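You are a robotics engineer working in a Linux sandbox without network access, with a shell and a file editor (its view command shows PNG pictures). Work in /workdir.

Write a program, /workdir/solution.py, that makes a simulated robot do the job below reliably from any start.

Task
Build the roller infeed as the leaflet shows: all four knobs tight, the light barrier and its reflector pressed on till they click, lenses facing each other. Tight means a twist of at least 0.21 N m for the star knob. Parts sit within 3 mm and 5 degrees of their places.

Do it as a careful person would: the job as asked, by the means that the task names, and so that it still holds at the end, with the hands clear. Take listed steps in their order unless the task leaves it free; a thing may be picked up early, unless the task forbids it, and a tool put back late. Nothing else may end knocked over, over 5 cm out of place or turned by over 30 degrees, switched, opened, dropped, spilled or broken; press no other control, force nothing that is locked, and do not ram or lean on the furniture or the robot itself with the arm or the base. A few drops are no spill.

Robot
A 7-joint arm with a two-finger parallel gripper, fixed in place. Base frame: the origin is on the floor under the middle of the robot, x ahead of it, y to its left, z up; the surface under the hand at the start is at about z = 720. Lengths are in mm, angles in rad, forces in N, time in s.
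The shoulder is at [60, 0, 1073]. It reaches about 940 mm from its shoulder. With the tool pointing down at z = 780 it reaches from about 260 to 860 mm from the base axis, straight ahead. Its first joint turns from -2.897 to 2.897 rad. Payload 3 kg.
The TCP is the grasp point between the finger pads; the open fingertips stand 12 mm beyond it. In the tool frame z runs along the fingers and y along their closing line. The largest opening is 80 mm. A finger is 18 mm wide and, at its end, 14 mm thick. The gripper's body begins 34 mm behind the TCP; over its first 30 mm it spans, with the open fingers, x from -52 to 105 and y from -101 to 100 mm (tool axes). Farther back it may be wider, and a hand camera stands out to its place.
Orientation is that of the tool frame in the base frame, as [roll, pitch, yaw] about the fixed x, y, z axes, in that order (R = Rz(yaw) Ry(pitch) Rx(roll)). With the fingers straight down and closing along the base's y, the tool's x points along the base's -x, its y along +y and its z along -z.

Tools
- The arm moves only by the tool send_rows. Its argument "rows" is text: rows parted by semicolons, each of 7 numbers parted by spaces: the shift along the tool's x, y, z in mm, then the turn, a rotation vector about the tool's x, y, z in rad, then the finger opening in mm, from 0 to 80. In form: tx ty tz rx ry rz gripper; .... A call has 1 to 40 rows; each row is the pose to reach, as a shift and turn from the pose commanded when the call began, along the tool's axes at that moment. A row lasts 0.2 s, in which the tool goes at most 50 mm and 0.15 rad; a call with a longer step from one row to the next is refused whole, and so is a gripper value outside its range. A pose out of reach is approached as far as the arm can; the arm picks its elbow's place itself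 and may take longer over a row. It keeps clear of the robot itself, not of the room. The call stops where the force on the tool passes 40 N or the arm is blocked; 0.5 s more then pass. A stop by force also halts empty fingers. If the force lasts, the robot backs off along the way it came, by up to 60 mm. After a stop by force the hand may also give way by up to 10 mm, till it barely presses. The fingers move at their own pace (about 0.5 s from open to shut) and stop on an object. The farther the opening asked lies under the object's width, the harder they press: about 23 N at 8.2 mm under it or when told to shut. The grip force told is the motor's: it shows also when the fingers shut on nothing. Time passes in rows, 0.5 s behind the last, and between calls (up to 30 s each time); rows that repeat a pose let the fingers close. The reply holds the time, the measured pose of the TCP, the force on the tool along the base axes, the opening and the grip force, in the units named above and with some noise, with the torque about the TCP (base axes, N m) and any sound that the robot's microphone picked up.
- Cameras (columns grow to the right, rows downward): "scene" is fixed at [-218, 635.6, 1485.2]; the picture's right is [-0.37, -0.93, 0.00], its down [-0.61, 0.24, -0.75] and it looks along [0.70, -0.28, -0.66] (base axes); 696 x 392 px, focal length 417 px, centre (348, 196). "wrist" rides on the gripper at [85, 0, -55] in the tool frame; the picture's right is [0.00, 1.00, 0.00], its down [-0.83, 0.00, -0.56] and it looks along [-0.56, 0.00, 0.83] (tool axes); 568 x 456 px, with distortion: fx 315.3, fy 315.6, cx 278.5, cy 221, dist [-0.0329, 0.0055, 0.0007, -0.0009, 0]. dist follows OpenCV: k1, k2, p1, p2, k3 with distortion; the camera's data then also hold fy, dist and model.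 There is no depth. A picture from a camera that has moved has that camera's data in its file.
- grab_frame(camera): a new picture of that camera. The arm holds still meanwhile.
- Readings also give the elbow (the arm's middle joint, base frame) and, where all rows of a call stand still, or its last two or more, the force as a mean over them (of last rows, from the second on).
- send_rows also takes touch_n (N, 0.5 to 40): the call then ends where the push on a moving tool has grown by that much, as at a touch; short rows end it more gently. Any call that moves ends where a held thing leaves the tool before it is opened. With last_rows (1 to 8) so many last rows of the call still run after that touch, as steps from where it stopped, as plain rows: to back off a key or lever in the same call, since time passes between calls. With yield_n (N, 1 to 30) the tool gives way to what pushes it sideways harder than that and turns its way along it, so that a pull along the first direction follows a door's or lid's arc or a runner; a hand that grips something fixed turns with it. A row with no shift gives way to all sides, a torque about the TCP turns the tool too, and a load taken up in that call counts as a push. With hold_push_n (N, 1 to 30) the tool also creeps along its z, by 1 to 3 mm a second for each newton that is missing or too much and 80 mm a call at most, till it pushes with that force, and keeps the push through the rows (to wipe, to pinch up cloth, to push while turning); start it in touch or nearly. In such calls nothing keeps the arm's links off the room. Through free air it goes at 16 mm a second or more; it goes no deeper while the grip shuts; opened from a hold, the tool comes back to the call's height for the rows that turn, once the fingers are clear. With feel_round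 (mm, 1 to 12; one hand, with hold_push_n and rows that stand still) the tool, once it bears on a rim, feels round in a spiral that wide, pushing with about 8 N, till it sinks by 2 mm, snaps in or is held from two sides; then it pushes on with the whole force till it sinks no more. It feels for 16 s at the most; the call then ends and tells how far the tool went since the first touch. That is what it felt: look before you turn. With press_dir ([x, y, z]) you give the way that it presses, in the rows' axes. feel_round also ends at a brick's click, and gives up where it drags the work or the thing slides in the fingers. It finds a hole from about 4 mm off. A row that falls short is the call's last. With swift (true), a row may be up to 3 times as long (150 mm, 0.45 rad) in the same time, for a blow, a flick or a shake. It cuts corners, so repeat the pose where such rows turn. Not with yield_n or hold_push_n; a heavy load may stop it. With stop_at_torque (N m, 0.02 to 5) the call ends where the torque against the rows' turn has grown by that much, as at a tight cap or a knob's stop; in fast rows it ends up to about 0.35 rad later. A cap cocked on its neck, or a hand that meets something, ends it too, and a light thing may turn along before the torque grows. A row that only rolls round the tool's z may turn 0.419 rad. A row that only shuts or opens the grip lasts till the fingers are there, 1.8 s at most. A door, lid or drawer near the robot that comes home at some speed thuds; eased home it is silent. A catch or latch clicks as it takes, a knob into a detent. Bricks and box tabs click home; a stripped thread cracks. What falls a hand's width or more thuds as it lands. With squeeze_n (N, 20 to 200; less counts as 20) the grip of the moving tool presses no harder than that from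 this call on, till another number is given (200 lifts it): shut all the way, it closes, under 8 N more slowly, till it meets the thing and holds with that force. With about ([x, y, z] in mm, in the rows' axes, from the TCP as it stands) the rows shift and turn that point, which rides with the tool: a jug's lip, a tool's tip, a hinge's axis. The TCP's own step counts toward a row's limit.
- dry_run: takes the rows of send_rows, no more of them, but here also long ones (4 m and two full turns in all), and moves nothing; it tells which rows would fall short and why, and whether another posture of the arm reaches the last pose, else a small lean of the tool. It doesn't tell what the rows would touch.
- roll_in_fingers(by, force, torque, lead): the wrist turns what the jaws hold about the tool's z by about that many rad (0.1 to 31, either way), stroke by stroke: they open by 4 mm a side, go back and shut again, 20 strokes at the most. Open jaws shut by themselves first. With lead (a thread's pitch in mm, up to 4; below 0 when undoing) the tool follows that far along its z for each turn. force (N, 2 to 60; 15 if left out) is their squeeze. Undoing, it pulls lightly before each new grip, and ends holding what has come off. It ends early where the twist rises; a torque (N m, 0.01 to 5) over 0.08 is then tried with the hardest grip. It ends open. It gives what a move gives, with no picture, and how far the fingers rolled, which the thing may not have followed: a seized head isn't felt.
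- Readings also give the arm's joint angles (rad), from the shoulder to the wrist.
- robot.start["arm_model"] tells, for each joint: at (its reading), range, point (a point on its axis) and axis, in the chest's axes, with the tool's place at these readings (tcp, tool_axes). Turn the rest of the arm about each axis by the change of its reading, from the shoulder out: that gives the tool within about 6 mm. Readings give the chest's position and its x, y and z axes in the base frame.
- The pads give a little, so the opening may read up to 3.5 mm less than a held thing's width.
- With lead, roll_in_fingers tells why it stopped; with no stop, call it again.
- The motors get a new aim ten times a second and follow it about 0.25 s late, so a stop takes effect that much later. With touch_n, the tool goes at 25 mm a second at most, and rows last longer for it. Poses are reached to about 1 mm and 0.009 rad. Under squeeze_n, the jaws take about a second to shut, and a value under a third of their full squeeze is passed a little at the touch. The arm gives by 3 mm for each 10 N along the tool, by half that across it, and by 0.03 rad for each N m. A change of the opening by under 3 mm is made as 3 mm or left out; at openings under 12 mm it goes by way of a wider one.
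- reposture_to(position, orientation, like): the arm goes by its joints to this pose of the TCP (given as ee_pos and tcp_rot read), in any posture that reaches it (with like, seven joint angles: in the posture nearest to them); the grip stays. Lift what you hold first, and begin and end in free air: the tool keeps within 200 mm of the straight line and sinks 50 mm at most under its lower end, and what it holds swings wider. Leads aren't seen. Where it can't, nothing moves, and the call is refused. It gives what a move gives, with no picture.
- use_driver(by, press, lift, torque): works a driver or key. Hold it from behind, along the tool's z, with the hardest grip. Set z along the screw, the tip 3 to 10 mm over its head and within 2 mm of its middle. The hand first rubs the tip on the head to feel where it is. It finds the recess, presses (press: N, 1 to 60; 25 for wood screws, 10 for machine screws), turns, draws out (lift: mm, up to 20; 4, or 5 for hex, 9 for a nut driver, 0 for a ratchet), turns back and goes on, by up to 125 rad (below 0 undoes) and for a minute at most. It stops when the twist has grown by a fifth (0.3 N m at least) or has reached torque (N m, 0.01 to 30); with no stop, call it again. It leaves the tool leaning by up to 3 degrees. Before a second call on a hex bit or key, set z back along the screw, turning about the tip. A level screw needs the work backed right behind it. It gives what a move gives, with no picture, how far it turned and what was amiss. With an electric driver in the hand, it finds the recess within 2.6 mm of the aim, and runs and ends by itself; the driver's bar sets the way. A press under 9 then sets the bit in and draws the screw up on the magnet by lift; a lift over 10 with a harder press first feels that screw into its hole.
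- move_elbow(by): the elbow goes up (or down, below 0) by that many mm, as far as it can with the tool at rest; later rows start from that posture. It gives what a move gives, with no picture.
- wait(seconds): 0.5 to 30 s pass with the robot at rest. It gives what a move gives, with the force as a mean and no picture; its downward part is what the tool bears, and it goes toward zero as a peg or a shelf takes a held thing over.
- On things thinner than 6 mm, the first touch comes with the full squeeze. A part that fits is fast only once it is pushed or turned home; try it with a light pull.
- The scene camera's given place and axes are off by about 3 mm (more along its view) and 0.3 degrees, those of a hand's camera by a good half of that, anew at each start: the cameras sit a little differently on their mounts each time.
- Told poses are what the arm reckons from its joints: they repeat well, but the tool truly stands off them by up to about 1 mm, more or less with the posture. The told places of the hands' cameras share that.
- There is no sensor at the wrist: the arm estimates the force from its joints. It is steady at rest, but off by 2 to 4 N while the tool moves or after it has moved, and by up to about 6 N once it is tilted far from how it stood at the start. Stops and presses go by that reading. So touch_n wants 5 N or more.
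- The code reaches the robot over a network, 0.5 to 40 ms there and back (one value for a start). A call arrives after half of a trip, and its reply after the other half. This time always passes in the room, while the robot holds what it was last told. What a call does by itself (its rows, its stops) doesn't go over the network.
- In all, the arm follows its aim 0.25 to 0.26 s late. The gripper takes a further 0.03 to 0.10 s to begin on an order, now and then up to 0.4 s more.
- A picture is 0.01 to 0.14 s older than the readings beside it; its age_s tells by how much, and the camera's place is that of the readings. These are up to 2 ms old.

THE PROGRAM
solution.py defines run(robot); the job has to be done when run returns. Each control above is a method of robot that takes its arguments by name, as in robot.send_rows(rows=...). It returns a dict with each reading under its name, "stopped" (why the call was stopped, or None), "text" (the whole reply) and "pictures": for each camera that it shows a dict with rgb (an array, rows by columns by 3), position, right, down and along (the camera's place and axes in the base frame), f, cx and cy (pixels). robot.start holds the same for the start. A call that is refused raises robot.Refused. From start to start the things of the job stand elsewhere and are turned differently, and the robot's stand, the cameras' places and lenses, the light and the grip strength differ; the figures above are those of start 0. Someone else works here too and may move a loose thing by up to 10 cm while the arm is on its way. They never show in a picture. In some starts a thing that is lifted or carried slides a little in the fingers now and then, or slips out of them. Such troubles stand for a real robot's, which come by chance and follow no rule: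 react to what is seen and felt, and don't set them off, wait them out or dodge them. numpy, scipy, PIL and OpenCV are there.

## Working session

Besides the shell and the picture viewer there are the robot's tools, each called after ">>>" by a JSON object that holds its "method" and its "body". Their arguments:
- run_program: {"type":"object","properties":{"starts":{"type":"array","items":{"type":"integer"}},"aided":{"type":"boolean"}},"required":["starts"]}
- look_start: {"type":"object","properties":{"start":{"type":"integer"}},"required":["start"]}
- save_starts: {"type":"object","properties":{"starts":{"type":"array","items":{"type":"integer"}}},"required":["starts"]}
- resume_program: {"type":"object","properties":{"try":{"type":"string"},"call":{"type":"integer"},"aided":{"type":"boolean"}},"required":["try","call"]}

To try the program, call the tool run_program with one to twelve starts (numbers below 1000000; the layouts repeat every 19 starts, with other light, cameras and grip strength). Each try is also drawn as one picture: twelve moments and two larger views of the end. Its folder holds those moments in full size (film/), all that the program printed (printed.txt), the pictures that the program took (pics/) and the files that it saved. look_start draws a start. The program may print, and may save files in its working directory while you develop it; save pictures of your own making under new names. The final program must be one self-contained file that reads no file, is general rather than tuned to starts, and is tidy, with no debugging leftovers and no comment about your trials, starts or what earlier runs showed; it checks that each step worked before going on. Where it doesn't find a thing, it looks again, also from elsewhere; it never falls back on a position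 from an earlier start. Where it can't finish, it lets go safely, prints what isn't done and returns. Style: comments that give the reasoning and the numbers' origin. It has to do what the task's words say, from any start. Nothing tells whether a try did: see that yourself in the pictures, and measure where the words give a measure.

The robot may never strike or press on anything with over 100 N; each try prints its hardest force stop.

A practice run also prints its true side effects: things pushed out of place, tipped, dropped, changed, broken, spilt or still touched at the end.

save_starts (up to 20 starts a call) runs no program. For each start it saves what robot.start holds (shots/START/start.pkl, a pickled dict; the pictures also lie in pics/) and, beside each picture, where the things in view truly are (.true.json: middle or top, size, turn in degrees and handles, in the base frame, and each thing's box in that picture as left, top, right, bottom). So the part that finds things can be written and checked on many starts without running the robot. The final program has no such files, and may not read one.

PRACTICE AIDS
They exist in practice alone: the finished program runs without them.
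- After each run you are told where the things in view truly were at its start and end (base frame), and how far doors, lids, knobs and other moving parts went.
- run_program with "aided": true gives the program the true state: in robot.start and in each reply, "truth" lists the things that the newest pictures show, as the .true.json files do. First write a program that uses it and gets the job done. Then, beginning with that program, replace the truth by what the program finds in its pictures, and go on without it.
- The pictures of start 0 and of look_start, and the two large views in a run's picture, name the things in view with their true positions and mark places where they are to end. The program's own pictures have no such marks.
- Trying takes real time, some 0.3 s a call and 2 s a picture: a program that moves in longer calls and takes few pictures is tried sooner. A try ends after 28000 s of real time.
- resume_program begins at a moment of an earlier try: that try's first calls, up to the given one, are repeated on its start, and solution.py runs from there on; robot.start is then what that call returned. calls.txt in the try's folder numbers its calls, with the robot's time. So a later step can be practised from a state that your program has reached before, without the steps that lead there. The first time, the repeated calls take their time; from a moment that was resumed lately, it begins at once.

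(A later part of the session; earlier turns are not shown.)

```bash
cd /workdir; cat src/40_arm.py src/45_plan.py
```

```text
# ---------------------------------------------------------------------------
# The hand and the arm.
# ---------------------------------------------------------------------------

@functools.cache
def fingers(gap, margin=0):
    """Both fingers in the tool's axes, fattened by a margin. They flare toward the body."""
    inner, outer, half = gap / 2 - margin / 2, gap / 2 + 14 + margin, 9.5 + margin
    side = np.array([(inner, 12.5), (outer, 12.5), (outer, -8), (outer + 12, -25), (outer + 12, -40),
                     (inner + 8, -40), (inner + 8, -22), (inner, -11)])
    return Shape("black", Prism(side, -half, half, "x"), Prism(side * [-1, 1], -half, half, "x"))


# The body, its plug, the camera on its bracket, and the arm's last link. The outer sizes are the
# task's; the rest is measured from the hand's outline in the scene camera.
BODY = Shape("metal", box(-22, 22, -101, 101, -60, -34), box(-32, 32, -101, 101, -100, -50),
             box(-52, -22, -17, 17, -84, -48),
             Prism([(-84, 20), (-64, 20), (-64, 75), (-52, 97), (-72, 109), (-88, 90)], -26, 26, "y"),
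             Prism(circle(55, facets=12), -260, -100))
LINK_RADIUS = 60.0  # of the wrist and the forearm
# Headings are counted from the radial direction. The last joint is at mid-range at this one.
MID_HEADING = 0.785
HOVER = 35.0  # the hand comes and goes along its z for this far
HALF_STEP = np.array([0.5, 0.5, 0.5, 0.0045, 0.0045, 0.0045])  # the task: poses are reached to 1 mm and 0.009 rad


def down(heading, lean=0.0):
    """The tool pointing down with its camera behind it, then leaned toward the heading."""
    return turn(Z * heading) @ turn(-Y * lean) @ pose(axes=np.diag([-1.0, 1, -1]))


def radial(point):
    return bearing(np.asarray(point)[:3] - SHOULDER)


def polar(T):
    """A tool pose as radius, bearing, height, tilt (two) and heading.

    Straight lines in these numbers go round the robot, and never through the last joint's stop.
    """
    way = radial(T[:3, 3])
    local = turn(-Z * way) @ pose(axes=T[:3, :3])
    tilt = unit(np.cross(-Z, local[:3, 2])) * angle_between(-Z, local[:3, 2])
    heading = wrap(bearing(-(turn(-tilt) @ local)[:3, 0]) - MID_HEADING) + MID_HEADING
    return np.array([np.linalg.norm((T[:3, 3] - SHOULDER)[:2]), way, T[2, 3], *tilt[:2], heading])


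def from_polar(numbers):
    radius, way, height, tilt_x, tilt_y, heading = numbers
    return (shift(*SHOULDER[:2], height) @ turn(Z * way) @ shift(radius) @ turn([tilt_x, tilt_y, 0])
            @ down(heading))


def aloft(way):
    """An easy pose at that bearing, higher than anything on the bench."""
    return from_polar([480, way, TABLE + 360, 0, 0, 0])


def sweep(start, goal, mm, rad):
    """Poses from start to goal, both included, about so far apart."""
    a, b = polar(start), polar(goal)
    step = b - a
    length = np.linalg.norm([step[0], step[1] * max(a[0], b[0]), step[2]])
    count = int(max(length / mm, (np.linalg.norm(step[3:]) + abs(step[1])) / rad)) + 1
    return [from_polar(numbers) for numbers in np.linspace(a, b, count + 1)]


def divided(poses, mm, rad):
    """The way through these poses in even rows of at most that length, without the first pose."""
    steps = [six_of(inverse(a) @ b) for a, b in zip(poses, poses[1:])]
    ends = np.cumsum([0, *(max(np.linalg.norm(s[:3]) / mm, np.linalg.norm(s[3:]) / rad, 1e-6) for s in steps)])
    rows = []
    for at in spaced(0, ends[-1], 1)[1:]:
        k = min(np.searchsorted(ends, at), len(steps)) - 1
        rows.append(poses[k] @ nudge(steps[k] * (at - ends[k]) / (ends[k + 1] - ends[k])))
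    return rows


class Linkage:
    """The arm's joints, to tell beforehand where a way leads them."""

    def __init__(self, start):
        model = start["arm_model"]
        chest = pose(start["chest position"], np.transpose(start["chest axes"]))
        self.points, self.axes = apply(chest, model["point"]), unit(model["axis"]) @ chest[:3, :3].T
        self.at, self.range = np.array(model["at"]), np.array(model["range"])
        self.range[3, 0] = 0.47  # the elbow is stretched here, as its links are cranked
        self.tool = chest @ pose(model["tcp"], Rotation.from_matrix(np.transpose(model["tool_axes"])).as_matrix())

    def place(self, joints):
        """The tool's pose, and a point on each joint's axis and its direction."""
        T, lines = np.eye(4), []
        turns = Rotation.from_rotvec(self.axes * (joints - self.at)[:, None]).as_matrix()
        for turned, point, axis in zip(turns, self.points, self.axes):
            lines.append((apply(T, point), T[:3, :3] @ axis))
            T = T @ pose(point - turned @ point, turned)
        return T @ self.tool, *map(np.array, zip(*lines))

    def track(self, joints, poses, margin):
        """The joints at the last pose, or None if one comes within the margin of its limit.

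        Like the robot, it takes the least change of the joints for each step.
        """
        low = np.minimum(self.range[:, 0] + margin, joints - 0.02)  # a joint that is past it may come back
        high = np.maximum(self.range[:, 1] - margin, joints + 0.02)
        for goal in [*poses, poses[-1], poses[-1]]:
            tool, points, axes = self.place(joints)
            J = np.c_[np.cross(axes, tool[:3, 3] - points) / 1000, axes].T
            miss = np.r_[(goal[:3, 3] - tool[:3, 3]) / 1000, turn_of(goal @ inverse(tool))]
            joints = joints + J.T @ np.linalg.solve(J @ J.T + 1e-5 * np.eye(6), miss)
            if (joints < low).any() or (joints > high).any():
                return None
        return joints if np.linalg.norm(miss) < 0.002 else None

    def posture(self, tool):
        """The joints for this pose with the elbow up, or None if the arm can't keep it with ease."""
        joints = np.array([radial(tool[:3, 3]), 0.4, 0, 1.9, 0, HALF - 2.3, -polar(tool)[5]])
        return self.track(joints, sweep(self.place(joints)[0], tool, 60, 0.2), 0.15)

    def wrist(self, joints):
        """Middles of balls that cover the wrist, with its bulge to the left, and the forearm."""
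        _, points, axes = self.place(joints)
        return np.r_[[points[5] + 65 * axes[5]], np.linspace(points[5], points[3], 6)]


class Arm:
    """Moves the robot through poses, and keeps its last readings."""

    def __init__(self, robot):
        self.robot, self.linkage = robot, Linkage(robot.start)
        self.note(robot.start)
        self.aim, self.opening = self.tool, 80.0
        self.camera = inverse(self.tool) @ told_pose(robot.start["pictures"]["wrist"])

    def note(self, reply):
        self.reply, self.gap, self.joints = reply, reply["finger_gap"], np.array(reply["joint angles"])
        self.tool = pose(reply["ee_pos"], Rotation.from_euler("xyz", reply["tcp_rot"]).as_matrix())

    def do(self, control, **arguments):
        """A control after which the robot aims at where it stands. Returns the reply's text."""
        self.note(control(**arguments))
        self.aim = self.tool
        return self.reply["text"]

    def follow(self, poses, free=True, **options):
        """One row for each pose. Returns whether a touch or twist that was asked for ended them.

        The robot's true aim lies within half a step of its resolution from where it stands, but only
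        if the hand is `free`: what it grips may hold it off its aim.
        """
        for first in range(0, len(poses), 40):
            batch = poses[first:first + 40]
            rows = ";".join(" ".join(f"{n:.4f}" for n in (*six_of(inverse(self.aim) @ T), self.opening))
                            for T in batch)
            text = self.do(self.robot.send_rows, rows=rows, **options)
            stopped = self.reply["stopped"] or ""
            if "left the tool" in stopped:
                raise Setback("the part slipped out of the fingers")
            if "asked" in stopped:
                return True
            if "hold_push_n" not in options:
                if stopped or "out of reach" in text:
                    raise Setback(stopped or "out of reach")
                miss = six_of(inverse(self.tool) @ batch[-1])
                self.aim = self.tool @ nudge(miss.clip(-HALF_STEP, HALF_STEP) if free else miss)
        return False

    def line(self, goal, mm=20, **options):
        """Straight to a pose. The last row is repeated, as the arm follows late."""
        return self.follow([*divided([self.aim, goal], mm, 0.13), goal], **options)

    def set_jaws(self, opening, **options):
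        self.opening = opening
        self.follow([self.aim] * 3, free=False, **options)

    def reaches(self, poses):
        return self.linkage.track(self.joints, poses, 0.04) is not None

    def back_off(self, by=HOVER, **options):
        """Draws the open hand back along its z, or straight up where the arm is too short for that."""
        back = self.aim @ shift(z=-by)
        self.line(back if self.reaches(divided([self.aim, back], 8, 1)) else shift(z=by) @ self.aim, 8, **options)

    def straighten(self, drift):
        """Undoes a drift of the elbow to one side of more than so many rad; the plans count on it being up."""
        joints = self.linkage.posture(self.aim)
        if joints is not None and np.abs(joints - self.joints).max() > drift:
            self.do(self.robot.reposture_to, position=self.aim[:3, 3].tolist(), like=joints.tolist(),
                    orientation=Rotation.from_matrix(self.aim[:3, :3]).as_euler("xyz").tolist())


# ---------------------------------------------------------------------------
# Planning: where the hand has room, how to hold a part, and where to set it down for a new hold.
# ---------------------------------------------------------------------------

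class Relief:
    """The heights of the fixed things and of some (shape, pose), and the room that they leave."""

    def __init__(self, fixed, things, linkage, margin):
        self.linkage, self.margin, self.tight = linkage, margin, fixed.copy()
        for shape, T in things:
            points = apply(T, shape.skin(1.4))
            np.maximum.at(self.tight, cells(points), points[:, 2] - TABLE)
        self.roomy, self.wide = grown(self.tight, margin), grown(self.tight, LINK_RADIUS)

    @staticmethod
    def room(heights, points):
        return (points[:, 2] - TABLE - heights[cells(points)]).min(initial=np.inf)

    def body_room(self, tool):
        """The room under the hand beyond the margin. Its rounded edges give it 3 mm more than BODY."""
        return self.room(self.roomy, apply(tool, BODY.skin(10))) + 3 - self.margin

    def finger_room(self, tool, gap, margin):
        return self.room(self.tight, apply(tool, fingers(round(gap), margin).skin(3)))

    def standoff(self, tool, gap):
        """How far back along its z the hand must be to go straight up or down past all things."""
        for by in HOVER + np.arange(0, 80, 10):
            back = tool @ shift(z=-by)
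            if self.finger_room(back, gap, 5) > 0 and self.body_room(back) > 0:
                return by
        return HOVER

    def handiest(self, spots, point):
        """The spots in order: near the point, with nothing high round them, and at an easy reach."""
        stretch = (np.abs(np.linalg.norm(spots - SHOULDER[:2], axis=1) - 520) - 100).clip(0)
        return spots[np.argsort(np.linalg.norm(spots - point[:2], axis=1) + 2 * self.wide[cells(spots)] + 4 * stretch)]

    def admits(self, tool):
        """Whether the arm reaches this pose, with room for all but the fingers."""
        joints = self.linkage.posture(tool) if self.body_room(tool) > 0 else None
        return joints is not None and self.room(self.wide, self.linkage.wrist(joints)) > LINK_RADIUS

    def way(self, start, goal, gap, load):
        """Poses from start to goal, raised over what lies between. `load` is held: points in the tool's axes.

        They keep low, since a part that falls from higher up bounces and rolls farther.
        """
        hand, poses = np.vstack([BODY.skin(10), fingers(round(gap), 2).skin(6)]), sweep(start, goal, 10, 0.06)
        need = np.array([max(15 - self.room(self.roomy, apply(T, hand)), 6 - self.room(self.roomy, apply(T, load)), 0)
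                         for T in poses])
        apart = np.abs(np.subtract.outer(*[np.arange(len(poses))] * 2))
        lift = (need - 8 * (apart - 3).clip(0)).max(1)  # ramps, level for 3 steps since rows cut corners
        return [start, *(shift(z=up) @ T for up, T in zip(lift, poses)), goal]


# The tool's pose in the part's axes: as it comes to take the part, and once the jaws are shut.
Hold = collections.namedtuple("Hold", "coming pose width cost firm")
# One carry: the openings to take the part and to let it go, its pose then, and whether that is its seat.
Move = collections.namedtuple("Move", "hold take goal leave seated")
# How much wider than the part the jaws open, and the margin asked for round the fingers then.
# The last is for the rollers, whose gaps are barely wider than a finger.
SLACKS = ((16, 2), (10, 0), (6, -3))
MARGINS = (8, 4, 0)  # round the hand's body; the narrow ones serve only where nothing else does
MOST_LEAN = 1.1  # beyond it the hand's plug comes down on the bench


@functools.cache
def holds_of(kind):
    """Every pinch, from both sides, at every 15 degrees about its closing line, and at every depth."""
    holds = []
    for pinch, side, step, slant in itertools.product(kind.pinches, (1, -1), range(24), kind.slants):
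        y, z = side * pinch.across, X if abs(pinch.across[2]) > 0.9 else -Z
        T, leaned = pose(pinch.point, np.c_[np.cross(y, z), y, z]), turn(Y * step * HALF / 12)
        holds += [Hold(*(U @ leaned @ shift(z=-short) for U in (T @ turn(X * slant), T)),
                       pinch.width, pinch.cost + short / 8, pinch.firm) for short in pinch.shorts]
    return holds


def carried(kind, hold):
    """Points on a held part in the tool's axes, also where it would come to if it slid and tipped on the pads."""
    held, tip = apply(inverse(hold.pose), kind.shape.skin(6)), 0.25 if hold.firm else 0.6
    return np.vstack([held, *(apply(turn(Y * angle) @ shift(z=8), held) for angle in (tip, -tip))])


@functools.cache
def clears_part(kind, index):
    """Whether the open hand keeps off the part that it is to hold."""
    hold = holds_of(kind)[index]
    points = apply(inverse(hold.pose), kind.shape.skin(6))
    return min(BODY.distance(points).min() - 3, fingers(round(hold.width) + 5).distance(points).min()) > 0


def awkwardness(tools, widths, most_lean):
    """A cost for each pose of the tool; infinite where it leans too far or the bench is in the way.

    Slanted fingers may start nearer to the bench, as the lower one rises while it shuts.
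    """
    up, height = tools[:, 2, :3], tools[:, 2, 3] - TABLE
    lean, slant = np.arccos(-up[:, 2].clip(-1, 1)), np.abs(up[:, 1])
    tips = height + 12.5 * up[:, 2] - 9 * np.abs(up[:, 0]) - (widths / 2 + 15) * slant
    body = height + (up @ BODY.corners.T).min(1)
    fine = (lean < most_lean) & (slant < 0.5) & (tips > 2.4 - 8 * slant) & (body > 6)
    return np.where(fine, 1.5 * lean + 3 * slant, np.inf)


def twists(tools):
    """About how far the last joint stands from mid-range at each pose of the tool."""
    out = tools[:, :2, 3] - SHOULDER[:2]
    return wrap(np.arctan2(tools[:, 1, 1], tools[:, 0, 1]) - np.arctan2(out[:, 1], out[:, 0]) - QUARTER - MID_HEADING)


class Planner:
    """Finds the next carry that brings one part nearer to its seat."""

    def __init__(self, kind, relief, spots, seat, blocked):
        self.kind, self.relief, self.spots, self.blocked = kind, relief, spots, blocked
        self.seats = [seat @ twin for twin in kind.twins]

    def opening(self, tool, width):
        """The widest opening with which the hand can come to this pose round a part, or None."""
        if any((np.abs(six_of(inverse(U) @ tool)) < (15, 15, 15, 0.15, 0.15, 0.15)).all() for U in self.blocked):
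            return None
        back = tool @ shift(z=-HOVER)
        for slack, margin in SLACKS:
            gap = min(width + slack, 80)
            if min(self.relief.finger_room(U, gap, margin) for U in (tool, back)) > 0.5:
                return gap if self.relief.admits(tool) and self.relief.admits(back) else None
        return None

    def options(self, T, goals, seating, held):
        """(hold, opening, goal) for the holds that can take the part at T, the cheapest first."""
        holds = [held] if held else holds_of(self.kind)
        comings, poses, widths, costs, _ = map(np.array, zip(*holds))
        most_lean = self.kind.lean if seating else MOST_LEAN
        costs = costs / 2 + [awkwardness(goal @ poses, widths, most_lean) for goal in goals]
        if not held:
            costs += awkwardness(T @ comings, widths, MOST_LEAN) + 0.05 * np.abs(twists(T @ comings))
        if seating:
            costs += [0.1 * np.abs(twists(goal @ poses) - twists(T @ poses)) for goal in goals]

        @functools.cache
        def take(index):
            gap = self.opening(T @ comings[index], holds[index].width)
            return gap if gap and clears_part(self.kind, index) else None

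        for flat in np.argsort(costs, axis=None, kind="stable")[:np.isfinite(costs).sum()]:
            k, index = divmod(flat, len(holds))
            if held or take(index):
                yield holds[index], None if held else take(index), goals[k]

    def stopovers(self, T, rest, hold):
        """Poses on free spots in which the part rests that way: the handiest and least turned first."""
        yaw = bearing((T @ hold.pose)[:3, 1]) - bearing((rest @ hold.pose)[:3, 1])
        near = self.relief.handiest(self.spots, T[:3, 3])[:40]
        for spot, swing in itertools.product(near, sorted(np.radians(np.arange(-150, 181, 30)), key=abs)):
            U = shift(*spot) @ turn(Z * (yaw + swing)) @ rest
            if not self.relief.roomy[cells(apply(U, self.kind.shape.skin(6)))].any():
                yield U

    def plan(self, T, stops, held=None):
        """The first carry of a way to the seat with so many stopovers, or None. The hand may have a hold already."""
        if stops == 0:
            for hold, take, goal in self.options(T, self.seats, True, held):
                if leave := self.opening(goal @ hold.pose, hold.width):
                    return Move(hold, take, goal, leave, True)
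            return None
        rests = {tuple((rest.pose @ twin)[2].round(2)): shift(z=TABLE) @ rest.pose @ twin
                 for rest in self.kind.rests if rest.stops < stops for twin in self.kind.twins}
        for hold, take, rest in itertools.islice(self.options(T, list(rests.values()), False, held), 8):
            free = ((U, self.opening(U @ hold.pose, hold.width)) for U in self.stopovers(T, rest, hold))
            for goal, leave in itertools.islice(((U, gap) for U, gap in free if gap), 24):
                if self.plan(goal, stops - 1):
                    return Move(hold, take, goal, leave, False)
        return None
```

```bash
cd /workdir; cat src/50_bench.py
```

```text
# ---------------------------------------------------------------------------
# The bench: what is known to be where, and the looks that find it out.
# ---------------------------------------------------------------------------

class Part:
    """A part that isn't yet counted as mounted. `fast` once it is felt to be tight or clicked home."""

    def __init__(self, kind, T):
        self.kind, self.pose, self.fast = kind, kind.snapped(T)[0], False
        self.doubts = 0  # the looks that failed to bear its pose out

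    @property
    def middle(self):
        return apply(self.pose, self.kind.shape.middle)


class Bench:
    def __init__(self, robot):
        self.robot, self.arm, self.camera = robot, Arm(robot), Camera()
        self.frame = None
        self.loose, self.mounted = [], []  # parts; seats
        self.fixed = np.full(GRID_SIZE, TALLEST, np.float32)  # nothing is free before it is seen
        self.spots = None  # places 30 mm apart with bare bench all round
        self.swings = itertools.count(-1.2, 1.7)  # headings to search from; they never repeat

    def things(self, but=None):
        """(shape, pose) of all that is known, the frame first, but for one part."""
        if self.frame is None:
            return []
        return [(FRAME, self.frame), *((s.kind.shape, self.frame @ s.pose) for s in self.mounted),
                *((p.kind.shape, p.pose) for p in self.loose if p is not but)]

    def near(self, point, radius=np.inf):
        """The loose parts within that radius of a point, the nearest first."""
        ranked = sorted(self.loose, key=lambda part: np.linalg.norm(part.middle - point))
        return [part for part in ranked if np.linalg.norm(part.middle - point) < radius]

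    def relief(self, but=None, margin=MARGINS[0]):
        return Relief(self.fixed, self.things(but), self.arm.linkage, margin)

    def travel(self, goal, part=None, hold=None):
        """Goes to a pose over all that is in the way, perhaps carrying a part."""
        arm, relief = self.arm, self.relief(part)
        load = np.zeros((0, 3)) if part is None else carried(part.kind, hold)

        def rows_to(end):
            way = relief.way(arm.aim, end, max(arm.gap, arm.opening), load)
            return [*divided(way, 20 if part else 40, 0.12), end]

        if not arm.reaches(rows := rows_to(goal)):
            arm.follow(rows_to(aloft(radial(goal[:3, 3]))))
            arm.straighten(0.1)
            if not arm.reaches(rows := rows_to(goal)):
                raise Setback("the arm doesn't reach along that way")
        arm.follow(rows)

    def look(self):
        arm = self.arm
        picture = self.robot.grab_frame(camera="wrist")["pictures"]["wrist"]
        return View(picture, self.camera, arm.tool, [(fingers(round(arm.gap), 2), arm.tool)])

    def look_at(self, point, distance, pitch, heading=None):
        """A view of a point, as nearly as there is room from this distance, slant and heading."""
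        arm, relief = self.arm, self.relief()
        heading = radial(point) if heading is None else heading
        changes = itertools.product(np.arange(-6, 6) * HALF / 6, (0, 0.2, -0.2, 0.4, -0.4, 0.6), (1, 1.25, 1.6, 2))
        for swing, tip, factor in sorted(changes, key=lambda c: abs(c[0]) + 2 * abs(c[1]) + 2 * c[2]):
            axes = down(heading + swing, pitch + tip - angle_between(arm.camera[:3, 2], Z))
            camera = axes @ arm.camera
            tool = shift(*(point - factor * distance * camera[:3, 2] - camera[:3, 3])) @ axes
            room = min(relief.finger_room(tool, gap, 2) for gap in (0, 28, 54, 80))  # the jaws open there
            if room > 20 and relief.body_room(tool) > 15 and relief.admits(tool):
                self.travel(tool)
                arm.straighten(0.3)
                if arm.opening < 80:
                    arm.set_jaws(80)
                return self.look()
        raise Setback("no room to look from")

    def find_frame(self):
        """Finds the frame roughly. The arm may hide it from the scene camera, so it steps aside."""
        for way in (None, 0.0, -1.2, 1.2, -0.6, 0.6):
            if way is not None:
                self.travel(aloft(way))
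            view = View(self.robot.grab_frame(camera="scene")["pictures"]["scene"], Camera())
            view.camera.learn_tint([view])
            if found := locate_frame([view], (shift(300, 0, TABLE), (1300, 1900, 56)), 7):
                self.frame = found.pose
                return
        raise Setback("the frame isn't to be seen")

    def facing(self):
        """The frame's place on the bench, with y away from the robot."""
        T = level(self.frame)
        return T if T[:3, 1] @ (T[:3, 3] - SHOULDER) > 0 else T @ turn(HALF * Z)

    def survey(self):
        """Views of the bench round the frame: a far row, which shows the leaflets, and a near one."""
        T = self.facing()
        columns = np.linspace(-400, 400, 5) * (1 if apply(inverse(T), self.arm.tool[:3, 3])[0] < 0 else -1)
        for x, y, distance, pitch in [*((x, 150, 480, 0.55) for x in columns),
                                      *((x, -140, 410, 0.15) for x in columns[::-1])]:
            yield self.look_at(apply(T, [x, y, 0]), distance, pitch)

    def beside(self, view):
        """A second view for stereo. The step slants, as stereo is blind to lines along it and print runs level."""
        self.arm.line(shift(*view.told[:3, :3] @ [24, -20, 0]) @ self.arm.aim, 40)
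        return self.look()

    def map_fixed(self, pairs):
        """Maps all that isn't a known thing, and where the bench is bare."""
        views, known = [left for left, _ in pairs], self.things()
        points = np.vstack([stereo(left, right, known) for left, right in pairs])
        points = points[points[:, 2] > TABLE + 15]
        points = points[bench_behind(views, points, known, 3) == 0]
        floor = np.c_[GRID.reshape(-1, 2), np.full(GRID[..., 0].size, TABLE)]
        bare = (bench_behind(views, floor, known) > 1).reshape(GRID_SIZE)
        leaflets, ashore = leaflet_heights(points, bare), inland(bare) > 120
        near = grown(leaflets, 60) > 0
        self.fixed = np.where(near, leaflets, clutter_heights(points[~near[cells(points)]], bare))
        for part in self.loose:
            if part.kind is ROLLER and part.middle[2] > TABLE + 18:
                # The board shows only in its rollers. It has six bays 50 mm apart, with ribs 10.5 mm high.
                across, along = np.abs(apply(inverse(part.pose), floor)[:, :2]).T.reshape(2, *GRID_SIZE)
                self.fixed = np.maximum(self.fixed, np.float32(10.5) * ((across < 38) & (along < 70)))
                bare &= (across > 135) | (along > 85)
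        # A part that is dropped scatters by some 10 cm, so none is set down nearer to the bench's edge.
        self.spots = GRID[::15, ::15][((grown(np.uint8(~bare), 26) == 0) & ashore)[::15, ::15]]

    def explore(self):
        """Finds the frame, calibrates the wrist camera on it, and finds the parts."""
        self.find_frame()
        pairs = [(view, self.beside(view)) for view in self.survey()]
        views = [left for left, _ in pairs]
        self.camera.learn_tint(views)
        found = locate_frame(views, (self.facing(), (700, 600, 55)), 5)
        if not found:
            raise Setback("the frame isn't where the scene camera showed it")
        self.frame = level(found.pose)
        self.map_fixed(pairs)
        middle = self.facing()[:3, 3]
        around = [self.look_at(middle, 260, 0.55, radial(middle) + swing) for swing in (-1.57, 0, 1.57, 3.0)]
        self.frame = calibrate(views, around, self.camera, self.frame)
        self.find_missing(views, self.whole())
        self.map_fixed(pairs)

    def whole(self):
        """The region in which the kit is laid out, with 10 cm to spare."""
        return self.facing() @ shift(40, -30), (1150, 720, 72)

    def missing(self, kind):
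        return kind.count - sum(thing.kind is kind for thing in [*self.loose, *self.mounted])

    def find_missing(self, views, region, anyhow=False):
        """Adds the missing parts that these views show. Returns whether all are known now."""
        # A roller that falls on its like ends in the dip between two of them, 20 mm higher.
        dips = [[self.frame @ shift((a + b) / 2, y, 57.5) for y in range(-30, 31, 10)]
                for a, b in itertools.pairwise(SLOTS[:len(self.mounted)])]
        for kind in filter(self.missing, KINDS):
            fits = locate(views, kind, region, self.things(), self.missing(kind), anyhow,
                          dips if anyhow and kind is ROLLER else ())
            self.loose += [Part(kind, found.pose) for found in fits]
        return not any(map(self.missing, KINDS))

    def bears(self, shape, T, others):
        """Whether a shape at T rests on something, rather than sinking into the bench or hanging in the air."""
        points = apply(T, shape.skin(6))
        return points[:, 2].min() > TABLE - 2 and (
            Relief.room(self.fixed, points) < 3
            or any(other.distance(apply(inverse(U), points)).min() < 4 for other, U in others))

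    def confirm(self, part, views):
        """Refits a part to new views. Returns whether the last of them shows it there.

        One view tells depth poorly. So the freer a fit is, the more it must gain to be taken, and
        one that isn't borne by anything comes last.
        """
        kind, shape, others = part.kind, part.kind.shape, self.things(part)

        def best(guesses, spread, handicap):
            fits = [fit(views, shape, T, spread, rounds=rounds, others=others) for T, rounds in guesses]
            return max(((f.share - handicap - 0.2 * (not self.bears(shape, f.pose, others)), f.pose) for f in fits),
                       key=lambda pair: pair[0])

        guesses = [(part.pose, WIDE), (part.pose, COARSE)]
        doubles = [] if kind.double is None else [part.pose @ kind.double]
        free = best(guesses + [(T, WIDE) for T in doubles], (8, 8, 4, 0.05, 0.05, 0.3), 0.09)
        guesses += [(T, WIDE) for U in (free[1], *doubles) for T in kind.snapped(U, 3)[:-1][:3]]
        flat = best(guesses, (8, 8, 0.02, 0.0003, 0.0003, 0.3), 0.03)
        kept = best([(part.pose, FINE[1:])], (1, 1, 0.02, 0.0003, 0.0003, 0.03), 0)
        _, T = max(kept, flat, free, key=lambda pair: pair[0])
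        if not credible(views[-1:], shape, agreement(views[-1:], shape, T, others), others):
            part.doubts += 1
            return False
        part.pose = T
        return True

    def assembly(self):
        """The frame with what is mounted on it. The knobs are left out, as they end at any turn."""
        return Assembly([(FRAME, np.eye(4)), *((s.kind.shape, s.pose) for s in self.mounted if s.kind is not KNOB)])

    def fit_frame(self, views, T, spread, rounds):
        others = [(shape, U) for shape, U in self.things()[1:len(self.mounted) + 1] if shape is KNOB.shape]
        others += [(part.kind.shape, part.pose) for part in self.loose]
        return fit(views, self.assembly(), T, spread, rounds=rounds, others=others)

    def frame_in(self, view):
        """The frame's pose as one close view shows it, which cancels the errors of arm and camera there."""
        found = self.fit_frame([view], self.frame, (1, 1, 0.5, 0.002, 0.002, 0.005), FINE)
        if found.share < 0.45:  # less than GOOD, as the mounted parts have some play
            raise Setback("the frame isn't where it was")
        return found.pose

    def follow_frame(self, views):
        """Refits the frame if these views show enough of it, and searches round it if it has been pushed."""
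        spread = (5, 5, 0.02, 0.0001, 0.0001, 0.04)
        fits = [self.fit_frame(views, self.frame, spread, WIDE)]
        if fits[0].share < GOOD and fits[0].tried > 150:
            fits += [self.fit_frame(views, T, spread, WIDE) for T in pushed_poses(views, self.assembly(), self.frame)]
        found = max(fits, key=lambda f: f.share * (f.tried > 350))
        if found.tried > 350 and found.share > GOOD:
            self.frame = found.pose

    def check_frame(self, part, hold):
        """Looks for the frame from high up, with a part in the hand."""
        views = []
        for side in (-0.2, 0.2):
            self.travel(aloft(radial(self.frame[:3, 3]) + side), part, hold)
            views.append(self.look())
            views[-1].blinds.append((part.kind.shape, self.arm.tool @ inverse(hold.pose)))
        self.follow_frame(views)

    def review(self, views):
        """Refits the frame. Forgets the parts that these views ought to show but don't, or that are in doubt."""
        self.follow_frame(views)
        for part in list(self.loose):
            bulk, others = apply(part.pose, part.kind.shape.probes[0]), self.things(part)
            shown = {view: (view.within(view.project(bulk), 10) & ~view.hidden(bulk, others)).mean() for view in views}
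            showing = sorted((view for view in views if shown[view] > 0.6), key=shown.get)
            if part.doubts > 1 or showing and not self.confirm(part, showing):
                self.loose.remove(part)

    def search(self, point):
        """Brings what is known up to date round a place where something went wrong; if need be, everywhere."""
        if self.search_round(point):
            return
        views = list(self.survey())
        self.review(views)
        if not self.find_missing(views, self.whole()):
            self.search_round(self.frame[:3, 3])

    def search_round(self, point):
        point = np.r_[point[:2], TABLE]
        swings = sorted(wrap(next(self.swings) - MID_HEADING) + MID_HEADING for _ in range(3))
        views = [self.look_at(point + 30 * Z, 280, 0.5, radial(point) + swing) for swing in swings]
        self.review(views)
        return (self.find_missing(views, (shift(*point), (480, 480, 72)))
                or self.find_missing(views, (level(self.frame), (390, 220, 120)), anyhow=True)
                or self.find_missing(views, (shift(*point), (420, 420, 120)), anyhow=True))

    def read_marks(self, part, view):
        """Turns a sensor's pose so that its lens and socket are where they are seen."""
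        kind, axes = part.kind, part.pose[:3, :3]
        doubts = [part.pose @ flip for flip in kind.alike]
        heading = bearing(axes[:, 2] if abs(axes[2, 2]) < 0.7 else axes[:, 1])
        against = np.zeros(len(doubts))
        for swing in (0, HALF, QUARTER, -QUARTER, None):
            against += [not marks_agree(view, kind, T, self.things(part)) for T in doubts]
            least, second = np.sort(against)[:2]
            if second > 2 * least or swing is None and second > least:
                part.pose = doubts[against.argmin()]
                return
            if swing is not None:
                view = self.look_at(part.middle, 170, 0.7, heading + swing)
        raise Setback("its lens and socket can't be told")
```

```bash
cd /workdir; sed -n 1,235p src/60_job.py
```

```text
# ---------------------------------------------------------------------------
# The job.
# ---------------------------------------------------------------------------

TRIES = 16  # for one seat. A part needs up to three carries, and each slip as many again
IN_PLACE = 4.0  # mm. A part that isn't home stands at least 9 mm proud
LOBE = HALF / 5  # the jaws fit a knob's star at every such turn
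KNOB_GRIP = 42.0  # the TCP over a knob's seat: the fingertips then pass over the rail's flange
# Squeezed so, the jaws slide over the lobes at about 0.5 N m: twice the task's twist, and
# well under what the thread bears.
KNOB_SQUEEZE = 25
KNOB_TWIST = 0.35  # N m: the task's 0.21, and what the arm's reading of it may be off by


def seat_of(part):
    return next(seat for seat in SEATS if seat.kind is part.kind)


class Job:
    def __init__(self, robot):
        self.bench = Bench(robot)
        self.arm = self.bench.arm
        self.part = self.hold = None  # what the hand holds, and how
        self.misses = 0  # the setbacks with this hold
        self.focus = None  # where the work is going on
        self.blocked = []  # poses that the tool failed to get to

    def build(self):
        self.bench.explore()
        for seat in SEATS:
            self.fill(seat)

    def fill(self, seat):
        """Works on one seat till a picture shows its part in place, and it is fast where it should be."""
        bench, upset, self.blocked = self.bench, False, []
        for _ in range(TRIES):
            try:
                if upset:
                    self.recover()
                upset, part = False, self.occupant(seat)
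                if part and (part.fast or seat.kind in (ROLLER, STOP, RAIL)):
                    bench.loose.remove(part)
                    bench.mounted.append(seat)
                    return
                if part and seat.kind is KNOB:
                    self.screw(part, seat)
                else:
                    self.carry(seat)
            except (Setback, bench.robot.Refused) as why:
                print(f"{seat.kind.name}: {why}")
                upset = True
        raise Setback(f"no try with the {seat.kind.name} worked")

    def occupant(self, seat):
        """The part that sits in the seat, if any. A knob does once it stands on its stud."""
        T = self.bench.frame @ seat.pose
        for part in self.bench.loose:
            if part.kind is seat.kind and part is not self.part:
                off = inverse(T) @ part.pose
                if (np.hypot(*off[:2, 3]) < IN_PLACE and abs(off[2, 3]) < 9 and off[2, 2] > 0.99 if part.kind is KNOB
                        else part.kind.shape.apart(part.pose, T) < IN_PLACE):
                    return part
        return None

    def recover(self):
        """After a setback: keeps what the hand still holds, or else backs off and looks round."""
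        arm = self.arm
        if self.part and self.grips():
            self.misses += 1
            if self.misses == 2:
                self.bench.check_frame(self.part, self.hold)
            return
        if self.part:
            self.bench.loose.remove(self.part)
            self.part, self.focus = None, arm.tool[:3, 3]
        elif arm.opening == 0:
            arm.set_jaws(arm.gap + 10)
        arm.back_off(touch_n=15)
        self.bench.search(self.focus)

    def grips(self):
        """Whether the opening suits the held width; the pads give by up to 3.5 mm."""
        return max(1.2, self.hold.width - 4.5) < self.arm.gap < self.hold.width + 3

    # Choosing.

    def plan(self, parts, seat, least=0, spots=None):
        """(part, move) for the part that gets to the seat with the fewest stopovers, or None."""
        bench = self.bench
        spots = bench.spots if spots is None else spots
        for margin in MARGINS:
            planners = [Planner(seat.kind, bench.relief(part, margin), spots, bench.frame @ seat.pose, self.blocked)
                        for part in parts]
            for stops, (part, planner) in itertools.product(range(least, 4), zip(parts, planners)):
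                if move := planner.plan(part.pose, stops, self.hold if part is self.part else None):
                    return part, move
        return None

    def clearing(self, part, point):
        """The function that plans how a part gets out of the way round a point."""
        spots = self.bench.spots[np.linalg.norm(self.bench.spots - point[:2], axis=1) > 170]
        return lambda: self.plan([part], seat_of(part), 1, spots)

    def choose(self, seat):
        """The part to carry next, and the function that plans for it.

        A part that the seat's own part would wall in is cleared away first, and so is one that
        leaves the hand no room. One that has fallen on the frame goes before its like.
        """
        bench, place = self.bench, apply(self.bench.frame, seat.pose[:3, 3])
        for part in bench.near(place, 150):
            if part.kind is not seat.kind:
                bench.mounted.append(seat)
                walled_in = not self.plan([part], seat_of(part))
                bench.mounted.pop()
                if walled_in and self.clearing(part, place)():
                    return part, self.clearing(part, place)
        parts = [p for p in bench.near(place) if p.kind is seat.kind]
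        fallen = [p for p in parts if (np.abs(apply(inverse(bench.frame), p.middle)[:2]) < (155, 90)).all()]
        self.focus = parts[0].middle if parts else place
        if not parts:
            raise Setback("none is to be seen")
        if planned := self.plan(fallen, seat) or self.plan(parts, seat):
            return planned[0], lambda: self.plan([planned[0]], seat)
        for point in (parts[0].middle, place):
            for other in bench.near(point, 150):
                bench.loose.remove(other)
                hinders = other is not parts[0] and self.plan(parts[:1], seat)
                bench.loose.append(other)
                if hinders and self.clearing(other, point)():
                    return other, self.clearing(other, point)
        return parts[0], lambda: self.plan(parts[:1], seat)  # a closer look may show more room

    # Carrying.

    def carry(self, seat):
        """Takes a part one carry nearer to its seat."""
        if self.part is None:
            move = self.take(*self.choose(seat))
            if move is None:
                return
        else:
            self.part.pose = self.arm.tool @ inverse(self.hold.pose)
            own = seat if seat.kind is self.part.kind else seat_of(self.part)
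            planned = self.misses < 5 and self.plan([self.part], own, int(self.misses > 2 or own is not seat))
            if not planned:
                self.put_down()
                raise Setback("it had to be put down anyhow")
            move = planned[1]
        self.deliver(move, seat)

    def take(self, part, plan):
        """Looks at the part, plans, grips and lifts it. Returns the move, or None if the part holds fast."""
        bench, arm = self.bench, self.arm
        self.focus = part.middle
        planned = plan()
        heading = bearing((part.pose @ planned[1].hold.coming)[:3, 1]) - QUARTER if planned else None
        views = [bench.look_at(part.middle, 190, 0.55, heading)]
        if not bench.confirm(part, views):
            raise Setback("it isn't where it was")
        if part.kind in (REFLECTOR, BARRIER):
            bench.read_marks(part, views[0])
        planned = plan()
        if not planned:
            if not self.blocked:
                self.drag(part, plan)
            self.blocked.clear()
            raise Setback("the hand has no room to take it")
        move = planned[1]
        arm.opening = move.take
        self.blocked.append(part.pose @ move.hold.coming)  # till the hand has got there
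        tool = part.pose @ move.hold.coming
        back = bench.relief(margin=4).standoff(tool, move.take)
        bench.travel(tool @ shift(z=-back))
        if not bench.confirm(part, [*views, bench.look()]):
            raise Setback("it isn't where it was")
        tool = part.pose @ move.hold.coming
        if arm.follow([*divided([arm.aim, tool @ shift(z=8 - back), tool], 5, 0.1), tool], touch_n=8):
            arm.line(tool, 3, touch_n=8)  # the force reading drifts, so one touch may be false
        off = six_of(inverse(tool) @ arm.tool)
        if off[2] < -3:
            raise Setback("the hand met something on its way down")
        arm.set_jaws(0, squeeze_n=200)
        # The pads have centred the part and turned it flat to themselves.
        self.part, self.misses, part.doubts = part, 0, 0
        self.hold = move.hold._replace(pose=move.hold.pose @ nudge(off * [1, 0, 1, 0, 1, 0]))
        if not self.grips():
            self.part = None
            raise Setback("the jaws didn't close on it as they should")
        self.blocked.pop()
        return move if self.lift(14, move) else None

    def drag(self, part, plan):
        """Draws a part's top aside under the shut fingertips, toward where there is a plan for it.

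        That frees it from what it lies against, or tips a rail from its flange onto its base.
        """
        bench, arm, start = self.bench, self.arm, part.pose
        relief, skin = bench.relief(part, 0), apply(start, part.kind.shape.skin(3))
        top = skin[skin[:, 2] > skin[:, 2].max() - 1].mean(0)
        heading = bearing(start[:3, np.abs(start[2, :3]).argmin()])
        for way in [turn(Z * (heading + k * QUARTER))[:3, 0] for k in range(4)]:
            part.pose = shift(*30 * way) @ start
            if part.kind is RAIL and way @ start[:3, 2] < -0.9:
                part.pose = RAIL.snapped(turned_about(start, apply(start, [0, -16, 0]), QUARTER * np.cross(Z, way)))[0]
            helps = plan() and (part.kind is not ROLLER or abs(way @ start[:3, 1]) < 0.5)
            part.pose = start
            for side in (QUARTER, -QUARTER) if helps else ():
                tool = shift(*top + 12 * Z) @ down(bearing(way) + side)
                if relief.finger_room(tool, 0, -1) > 0 and relief.admits(tool):
                    arm.set_jaws(0)
                    bench.travel(shift(z=15) @ tool)
                    arm.line(tool, 2, touch_n=8)
                    arm.follow([*[arm.aim] * 5, *divided([arm.aim, shift(*28 * way) @ arm.aim], 2, 1)], hold_push_n=10)
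                    return arm.back_off()

    def lift(self, by, move):
        """Lifts the held part with a light pull. If it holds fast, lets go and returns False."""
        arm, height = self.arm, self.arm.tool[2, 3]
        if arm.line(shift(z=by) @ arm.aim, 5, touch_n=12) and arm.tool[2, 3] < height + 6:
            self.part.fast = self.part.kind in (REFLECTOR, BARRIER)
            self.release(self.arm.gap + 8, shift(z=height - arm.tool[2, 3]) @ arm.tool @ inverse(self.hold.pose))
            return False
        return True

    def release(self, opening, T):
        """Lets go of the part at T, backs off and checks that it stays there."""
        part, arm = self.part, self.arm
        part.pose, self.part, self.focus = T, None, T[:3, 3]
        arm.set_jaws(opening)
        arm.back_off(self.bench.relief(margin=4).standoff(arm.aim, opening))
        if not self.bench.confirm(part, [self.bench.look()]):
            raise Setback("it didn't stay as it was set down")

    def put_down(self):
```

```bash
cd /workdir; sed -n 236,450p src/60_job.py
```

```text
        """Sets the held part down on open bench, however it sits in the fingers, and lets go."""
        bench, arm, part = self.bench, self.arm, self.part
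        relief, load = bench.relief(part), carried(part.kind, self.hold)
        height = max(load[:, 2].max(), 15)
        for spot, swing in itertools.product(relief.handiest(bench.spots, arm.aim[:3, 3]), np.arange(-2, 3)):
            tool = shift(*spot, TABLE + height) @ down(radial([*spot, 0]) + MID_HEADING + 0.7 * swing)
            footprint = apply(tool, np.r_[load, fingers(80).skin(6)])
            if not relief.roomy[cells(footprint)].any() and relief.admits(tool):
                bench.travel(shift(z=10) @ tool, part, self.hold)
                arm.line(shift(z=12 - height) @ tool, 3, touch_n=8)
                self.blocked.clear()
                return self.release(80, arm.tool @ inverse(self.hold.pose))
        raise Setback("no place to set it down")

    def see_hold(self, view):
        """Refits the part in the fingers, where it can only slide and turn flat on the pads.

        One view tells some of these moves poorly, so the hold stays nearly as it is unless another
        fits clearly better.
        """
        shape, tool, others = self.part.kind.shape, self.arm.tool, self.bench.things(self.part)
        T, ray = inverse(self.hold.pose), unit(self.part.middle - view.eye)
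        across = unit(np.cross(tool[:3, 1], ray))
        sight = pose(self.part.middle, np.c_[across, np.cross(ray, across), ray])
        found = kept = fit([view], shape, tool @ T, (1, 0.4, 0.1, 0.004, 0.004, 0.004), sight, WIDE, others)
        if kept.tried < 15:
            return
        slides = [turn(Y * angle) @ shift(z=z) for angle in (0, 0.2, -0.2, 0.4, -0.4) for z in (0, 6)]
        for slide, rounds in [(slides[0], WIDE), *((slide, COARSE) for slide in slides)]:
            slid = fit([view], shape, tool @ slide @ T, (2, 0.3, 2, 0.01, 0.1, 0.01), tool, rounds, others)
            slid = slid._replace(share=slid.share * min(1.25 * slid.tried / kept.tried, 1))
            if slid.share > max(found.share, kept.share + 0.1):
                found = slid
            if found.share > SURE:
                break
        if found.share < GOOD:
            raise Setback("how it sits in the fingers can't be told")
        self.part.pose = found.pose
        self.hold = self.hold._replace(pose=inverse(found.pose) @ tool)

    def line_up(self, move):
        """Brings the held part just over its goal. Returns the goal as the last picture shows it."""
        bench, arm, part = self.bench, self.arm, self.part
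        rise, goal = part.kind.rise + 4 if move.seated else 8, move.goal
        most_lean = part.kind.lean if move.seated else MOST_LEAN + 0.05
        relief = bench.relief(part, 0)
        self.blocked.append(goal @ self.hold.pose)  # till the hand has got there
        tool = goal @ self.hold.pose
        sag = apply(goal, part.kind.shape.corners)[:, 2].min() - apply(tool, carried(part.kind, self.hold))[:, 2].min()
        bench.travel(shift(z=rise + sag) @ tool, part, self.hold)
        self.blocked.pop()
        for _ in range(4 if self.hold.firm else 0):  # a part that droops comes level as it is set down
            view, part.pose = bench.look(), arm.tool @ inverse(self.hold.pose)
            self.see_hold(view)
            if move.seated:
                goal = bench.frame_in(view) @ inverse(bench.frame) @ move.goal
            tool = goal @ self.hold.pose
            if angle_between(tool[:3, 2], -Z) > most_lean or not relief.admits(tool):
                raise Setback("it has turned in the fingers")
            off = part.kind.shape.apart(part.pose, shift(z=rise) @ goal)
            if arm.line(shift(z=rise) @ tool, 8, touch_n=15):
                raise Setback("it met something on its way down")
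            if off < 2:
                break
        return goal

    def over(self, goal):
        """How far the held part stands over its goal."""
        return self.arm.tool[2, 3] - (goal @ self.hold.pose)[2, 3]

    def lower(self, goal, expected):
        """Lowers the held part till it touches, which should be about so far over its goal."""
        for _ in range(2):  # the force reading drifts, so one touch may be false
            self.arm.line(shift(z=-5) @ goal @ self.hold.pose, 2, touch_n=6)
            if self.over(goal) < expected + IN_PLACE:
                break

    def feel_in(self, force):
        """Feels round for the way in, and pushes the part down it. Returns whether it clicked."""
        arm = self.arm
        arm.follow([arm.aim] * 3, hold_push_n=force, feel_round=3, press_dir=(-arm.aim[2, :3]).tolist())
        return "snap" in arm.reply["text"].partition("heard")[2]

    def deliver(self, move, seat):
        """Sets the held part down, or into its seat."""
        part, kind = self.part, self.part.kind
        if move.seated and kind is KNOB:
            headings = self.free_turn(part, seat)
            heading = bearing((move.goal @ self.hold.pose)[:3, 1]) - QUARTER
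            move = move._replace(goal=move.goal @ turn(Z * (headings[0] - heading)))
        goal = self.line_up(move)
        if not move.seated:
            self.lower(goal, 1.5)
            home = self.over(goal) < 6
        elif kind is KNOB:
            self.lower(goal, 6.5)
            home = self.start_thread(goal, headings)
        elif kind in (REFLECTOR, BARRIER):
            self.lower(goal, 11)
            part.fast = home = self.feel_in(22) or self.feel_in(32)
        else:
            self.lower(goal, 0)
            if self.over(goal) > IN_PLACE:
                self.feel_in(10)
            home = self.over(goal) < IN_PLACE
        if home:
            T = self.arm.tool @ inverse(self.hold.pose)
            self.release(move.leave, T if move.seated and kind is KNOB else goal)
        elif self.lift(kind.rise, move):
            raise Setback("it didn't go home")

    # The knobs.

    def free_turn(self, knob, seat):
        """The longest clockwise run of headings, a quarter lobe apart, at which the hand has room on this knob."""
        place = apply(self.bench.frame @ seat.pose, KNOB_GRIP * Z)
        headings = radial(place) + MID_HEADING - LOBE / 4 * np.arange(-16, 17)
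        for margin in MARGINS:
            relief = self.bench.relief(knob, margin)
            runs = itertools.groupby(headings, lambda heading: relief.admits(shift(*place) @ down(heading)))
            run = max((list(run) for free, run in runs if free), key=len, default=[])
            if len(run) > 8:
                return run[max(len(run) - 25, 0) // 2:][:25]
        raise Setback("the hand has no room to turn it")

    def twist(self, axis, angle, **options):
        """Turns the hand clockwise about an upright axis through a point."""
        arm = self.arm
        rows = [turned_about(arm.aim, axis, -Z * a) for a in spaced(0, angle, 0.14)[1:]]
        return arm.follow(rows, free=False, **options)

    def start_thread(self, goal, headings):
        """Gives the knob its first turn on the stud. Returns whether the thread has caught."""
        self.arm.set_jaws(0, squeeze_n=KNOB_SQUEEZE)
        self.twist(goal[:3, 3], headings[0] - headings[-1])
        return self.over(goal) < 9

    def see_star(self, knob, seat):
        """Refits a knob on its stud. Returns its height over its seat."""
        view, others, T = self.bench.look(), self.bench.things(knob), self.bench.frame @ seat.pose
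        found = max((fit([view], KNOB.shape, T @ shift(z=z) @ turn(Z * k * 2 * LOBE / 3), (1, 1, 3, 0.01, 0.01, 0.3),
                         others=others) for z in (0, 5) for k in range(3)), key=lambda f: f.share)
        if not credible([view], KNOB.shape, found, others):
            raise Setback("it isn't on its stud")
        knob.pose = found.pose
        return found.pose[2, 3] - T[2, 3]

    def screw(self, knob, seat):
        """Runs the knob down its stud, stroke by stroke, till the twist rises and a firm stroke leaves it behind."""
        bench, arm = self.bench, self.arm
        headings, opening = self.free_turn(knob, seat), 46
        stroke = (len(headings) - 5) // 4 * LOBE
        place = apply(bench.frame @ seat.pose, KNOB_GRIP * Z)
        self.focus = place

        def start():
            return shift(*place) @ down(headings[0] - (headings[0] - bearing(knob.pose[:3, 1])) % LOBE)

        def turn_by(angle, **options):
            arm.follow(divided(sweep(arm.aim, start(), 10, 0.1), 10, 0.14))
            arm.line(start())
            arm.set_jaws(0, squeeze_n=KNOB_SQUEEZE)
            stopped = self.twist(place, angle, **options)
            arm.set_jaws(opening)
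            return stopped

        arm.opening = opening
        bench.travel(shift(z=25) @ start())
        height = self.see_star(knob, seat)
        arm.line(shift(z=25) @ start())
        if arm.line(start(), 5, touch_n=10):
            raise Setback("the hand met something on its way down")
        for _ in range(8):
            strokes = int((max(height, 0) + 1) * 2 * np.pi / stroke) + 1  # the pitch is 1 mm
            twisted = any(turn_by(stroke, stop_at_torque=KNOB_TWIST) for _ in range(strokes))
            self.see_star(knob, seat)
            before = knob.pose
            turn_by(0.7)
            height = self.see_star(knob, seat)
            followed = (0.28 - turn_of(inverse(before) @ knob.pose)[2]) % (2 * LOBE) - 0.28
            if twisted and followed < 0.5 and height < 1.5:
                knob.fast = True
                arm.back_off()
                return
        raise Setback("it doesn't get tight")

    # Leaving.

    def leave(self):
        """Sets down what is still held, and takes the hand clear."""
        arm = self.arm
        with contextlib.suppress(Setback):
            if self.part and self.grips():
                self.put_down()
        if arm.opening == 0:  # it must be let go where it is: gently, on whatever lies below
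            if self.part and self.grips():
                arm.line(shift(z=TABLE - arm.aim[2, 3]) @ arm.aim, 5, touch_n=6)
            arm.set_jaws(min(arm.gap + 10, 80))
            arm.back_off()
        self.bench.travel(aloft(radial(arm.aim[:3, 3])))


def run(robot):
    job = Job(robot)
    for step in (job.build, job.leave):
        try:
            step()
        except (Setback, robot.Refused) as why:
            print(f"Stopped: {why}.")
    undone = [seat.kind.name for seat in SEATS[len(job.bench.mounted):]]
    print("Not mounted: " + ", ".join(undone) + "." if undone else "The roller infeed is built.")
```

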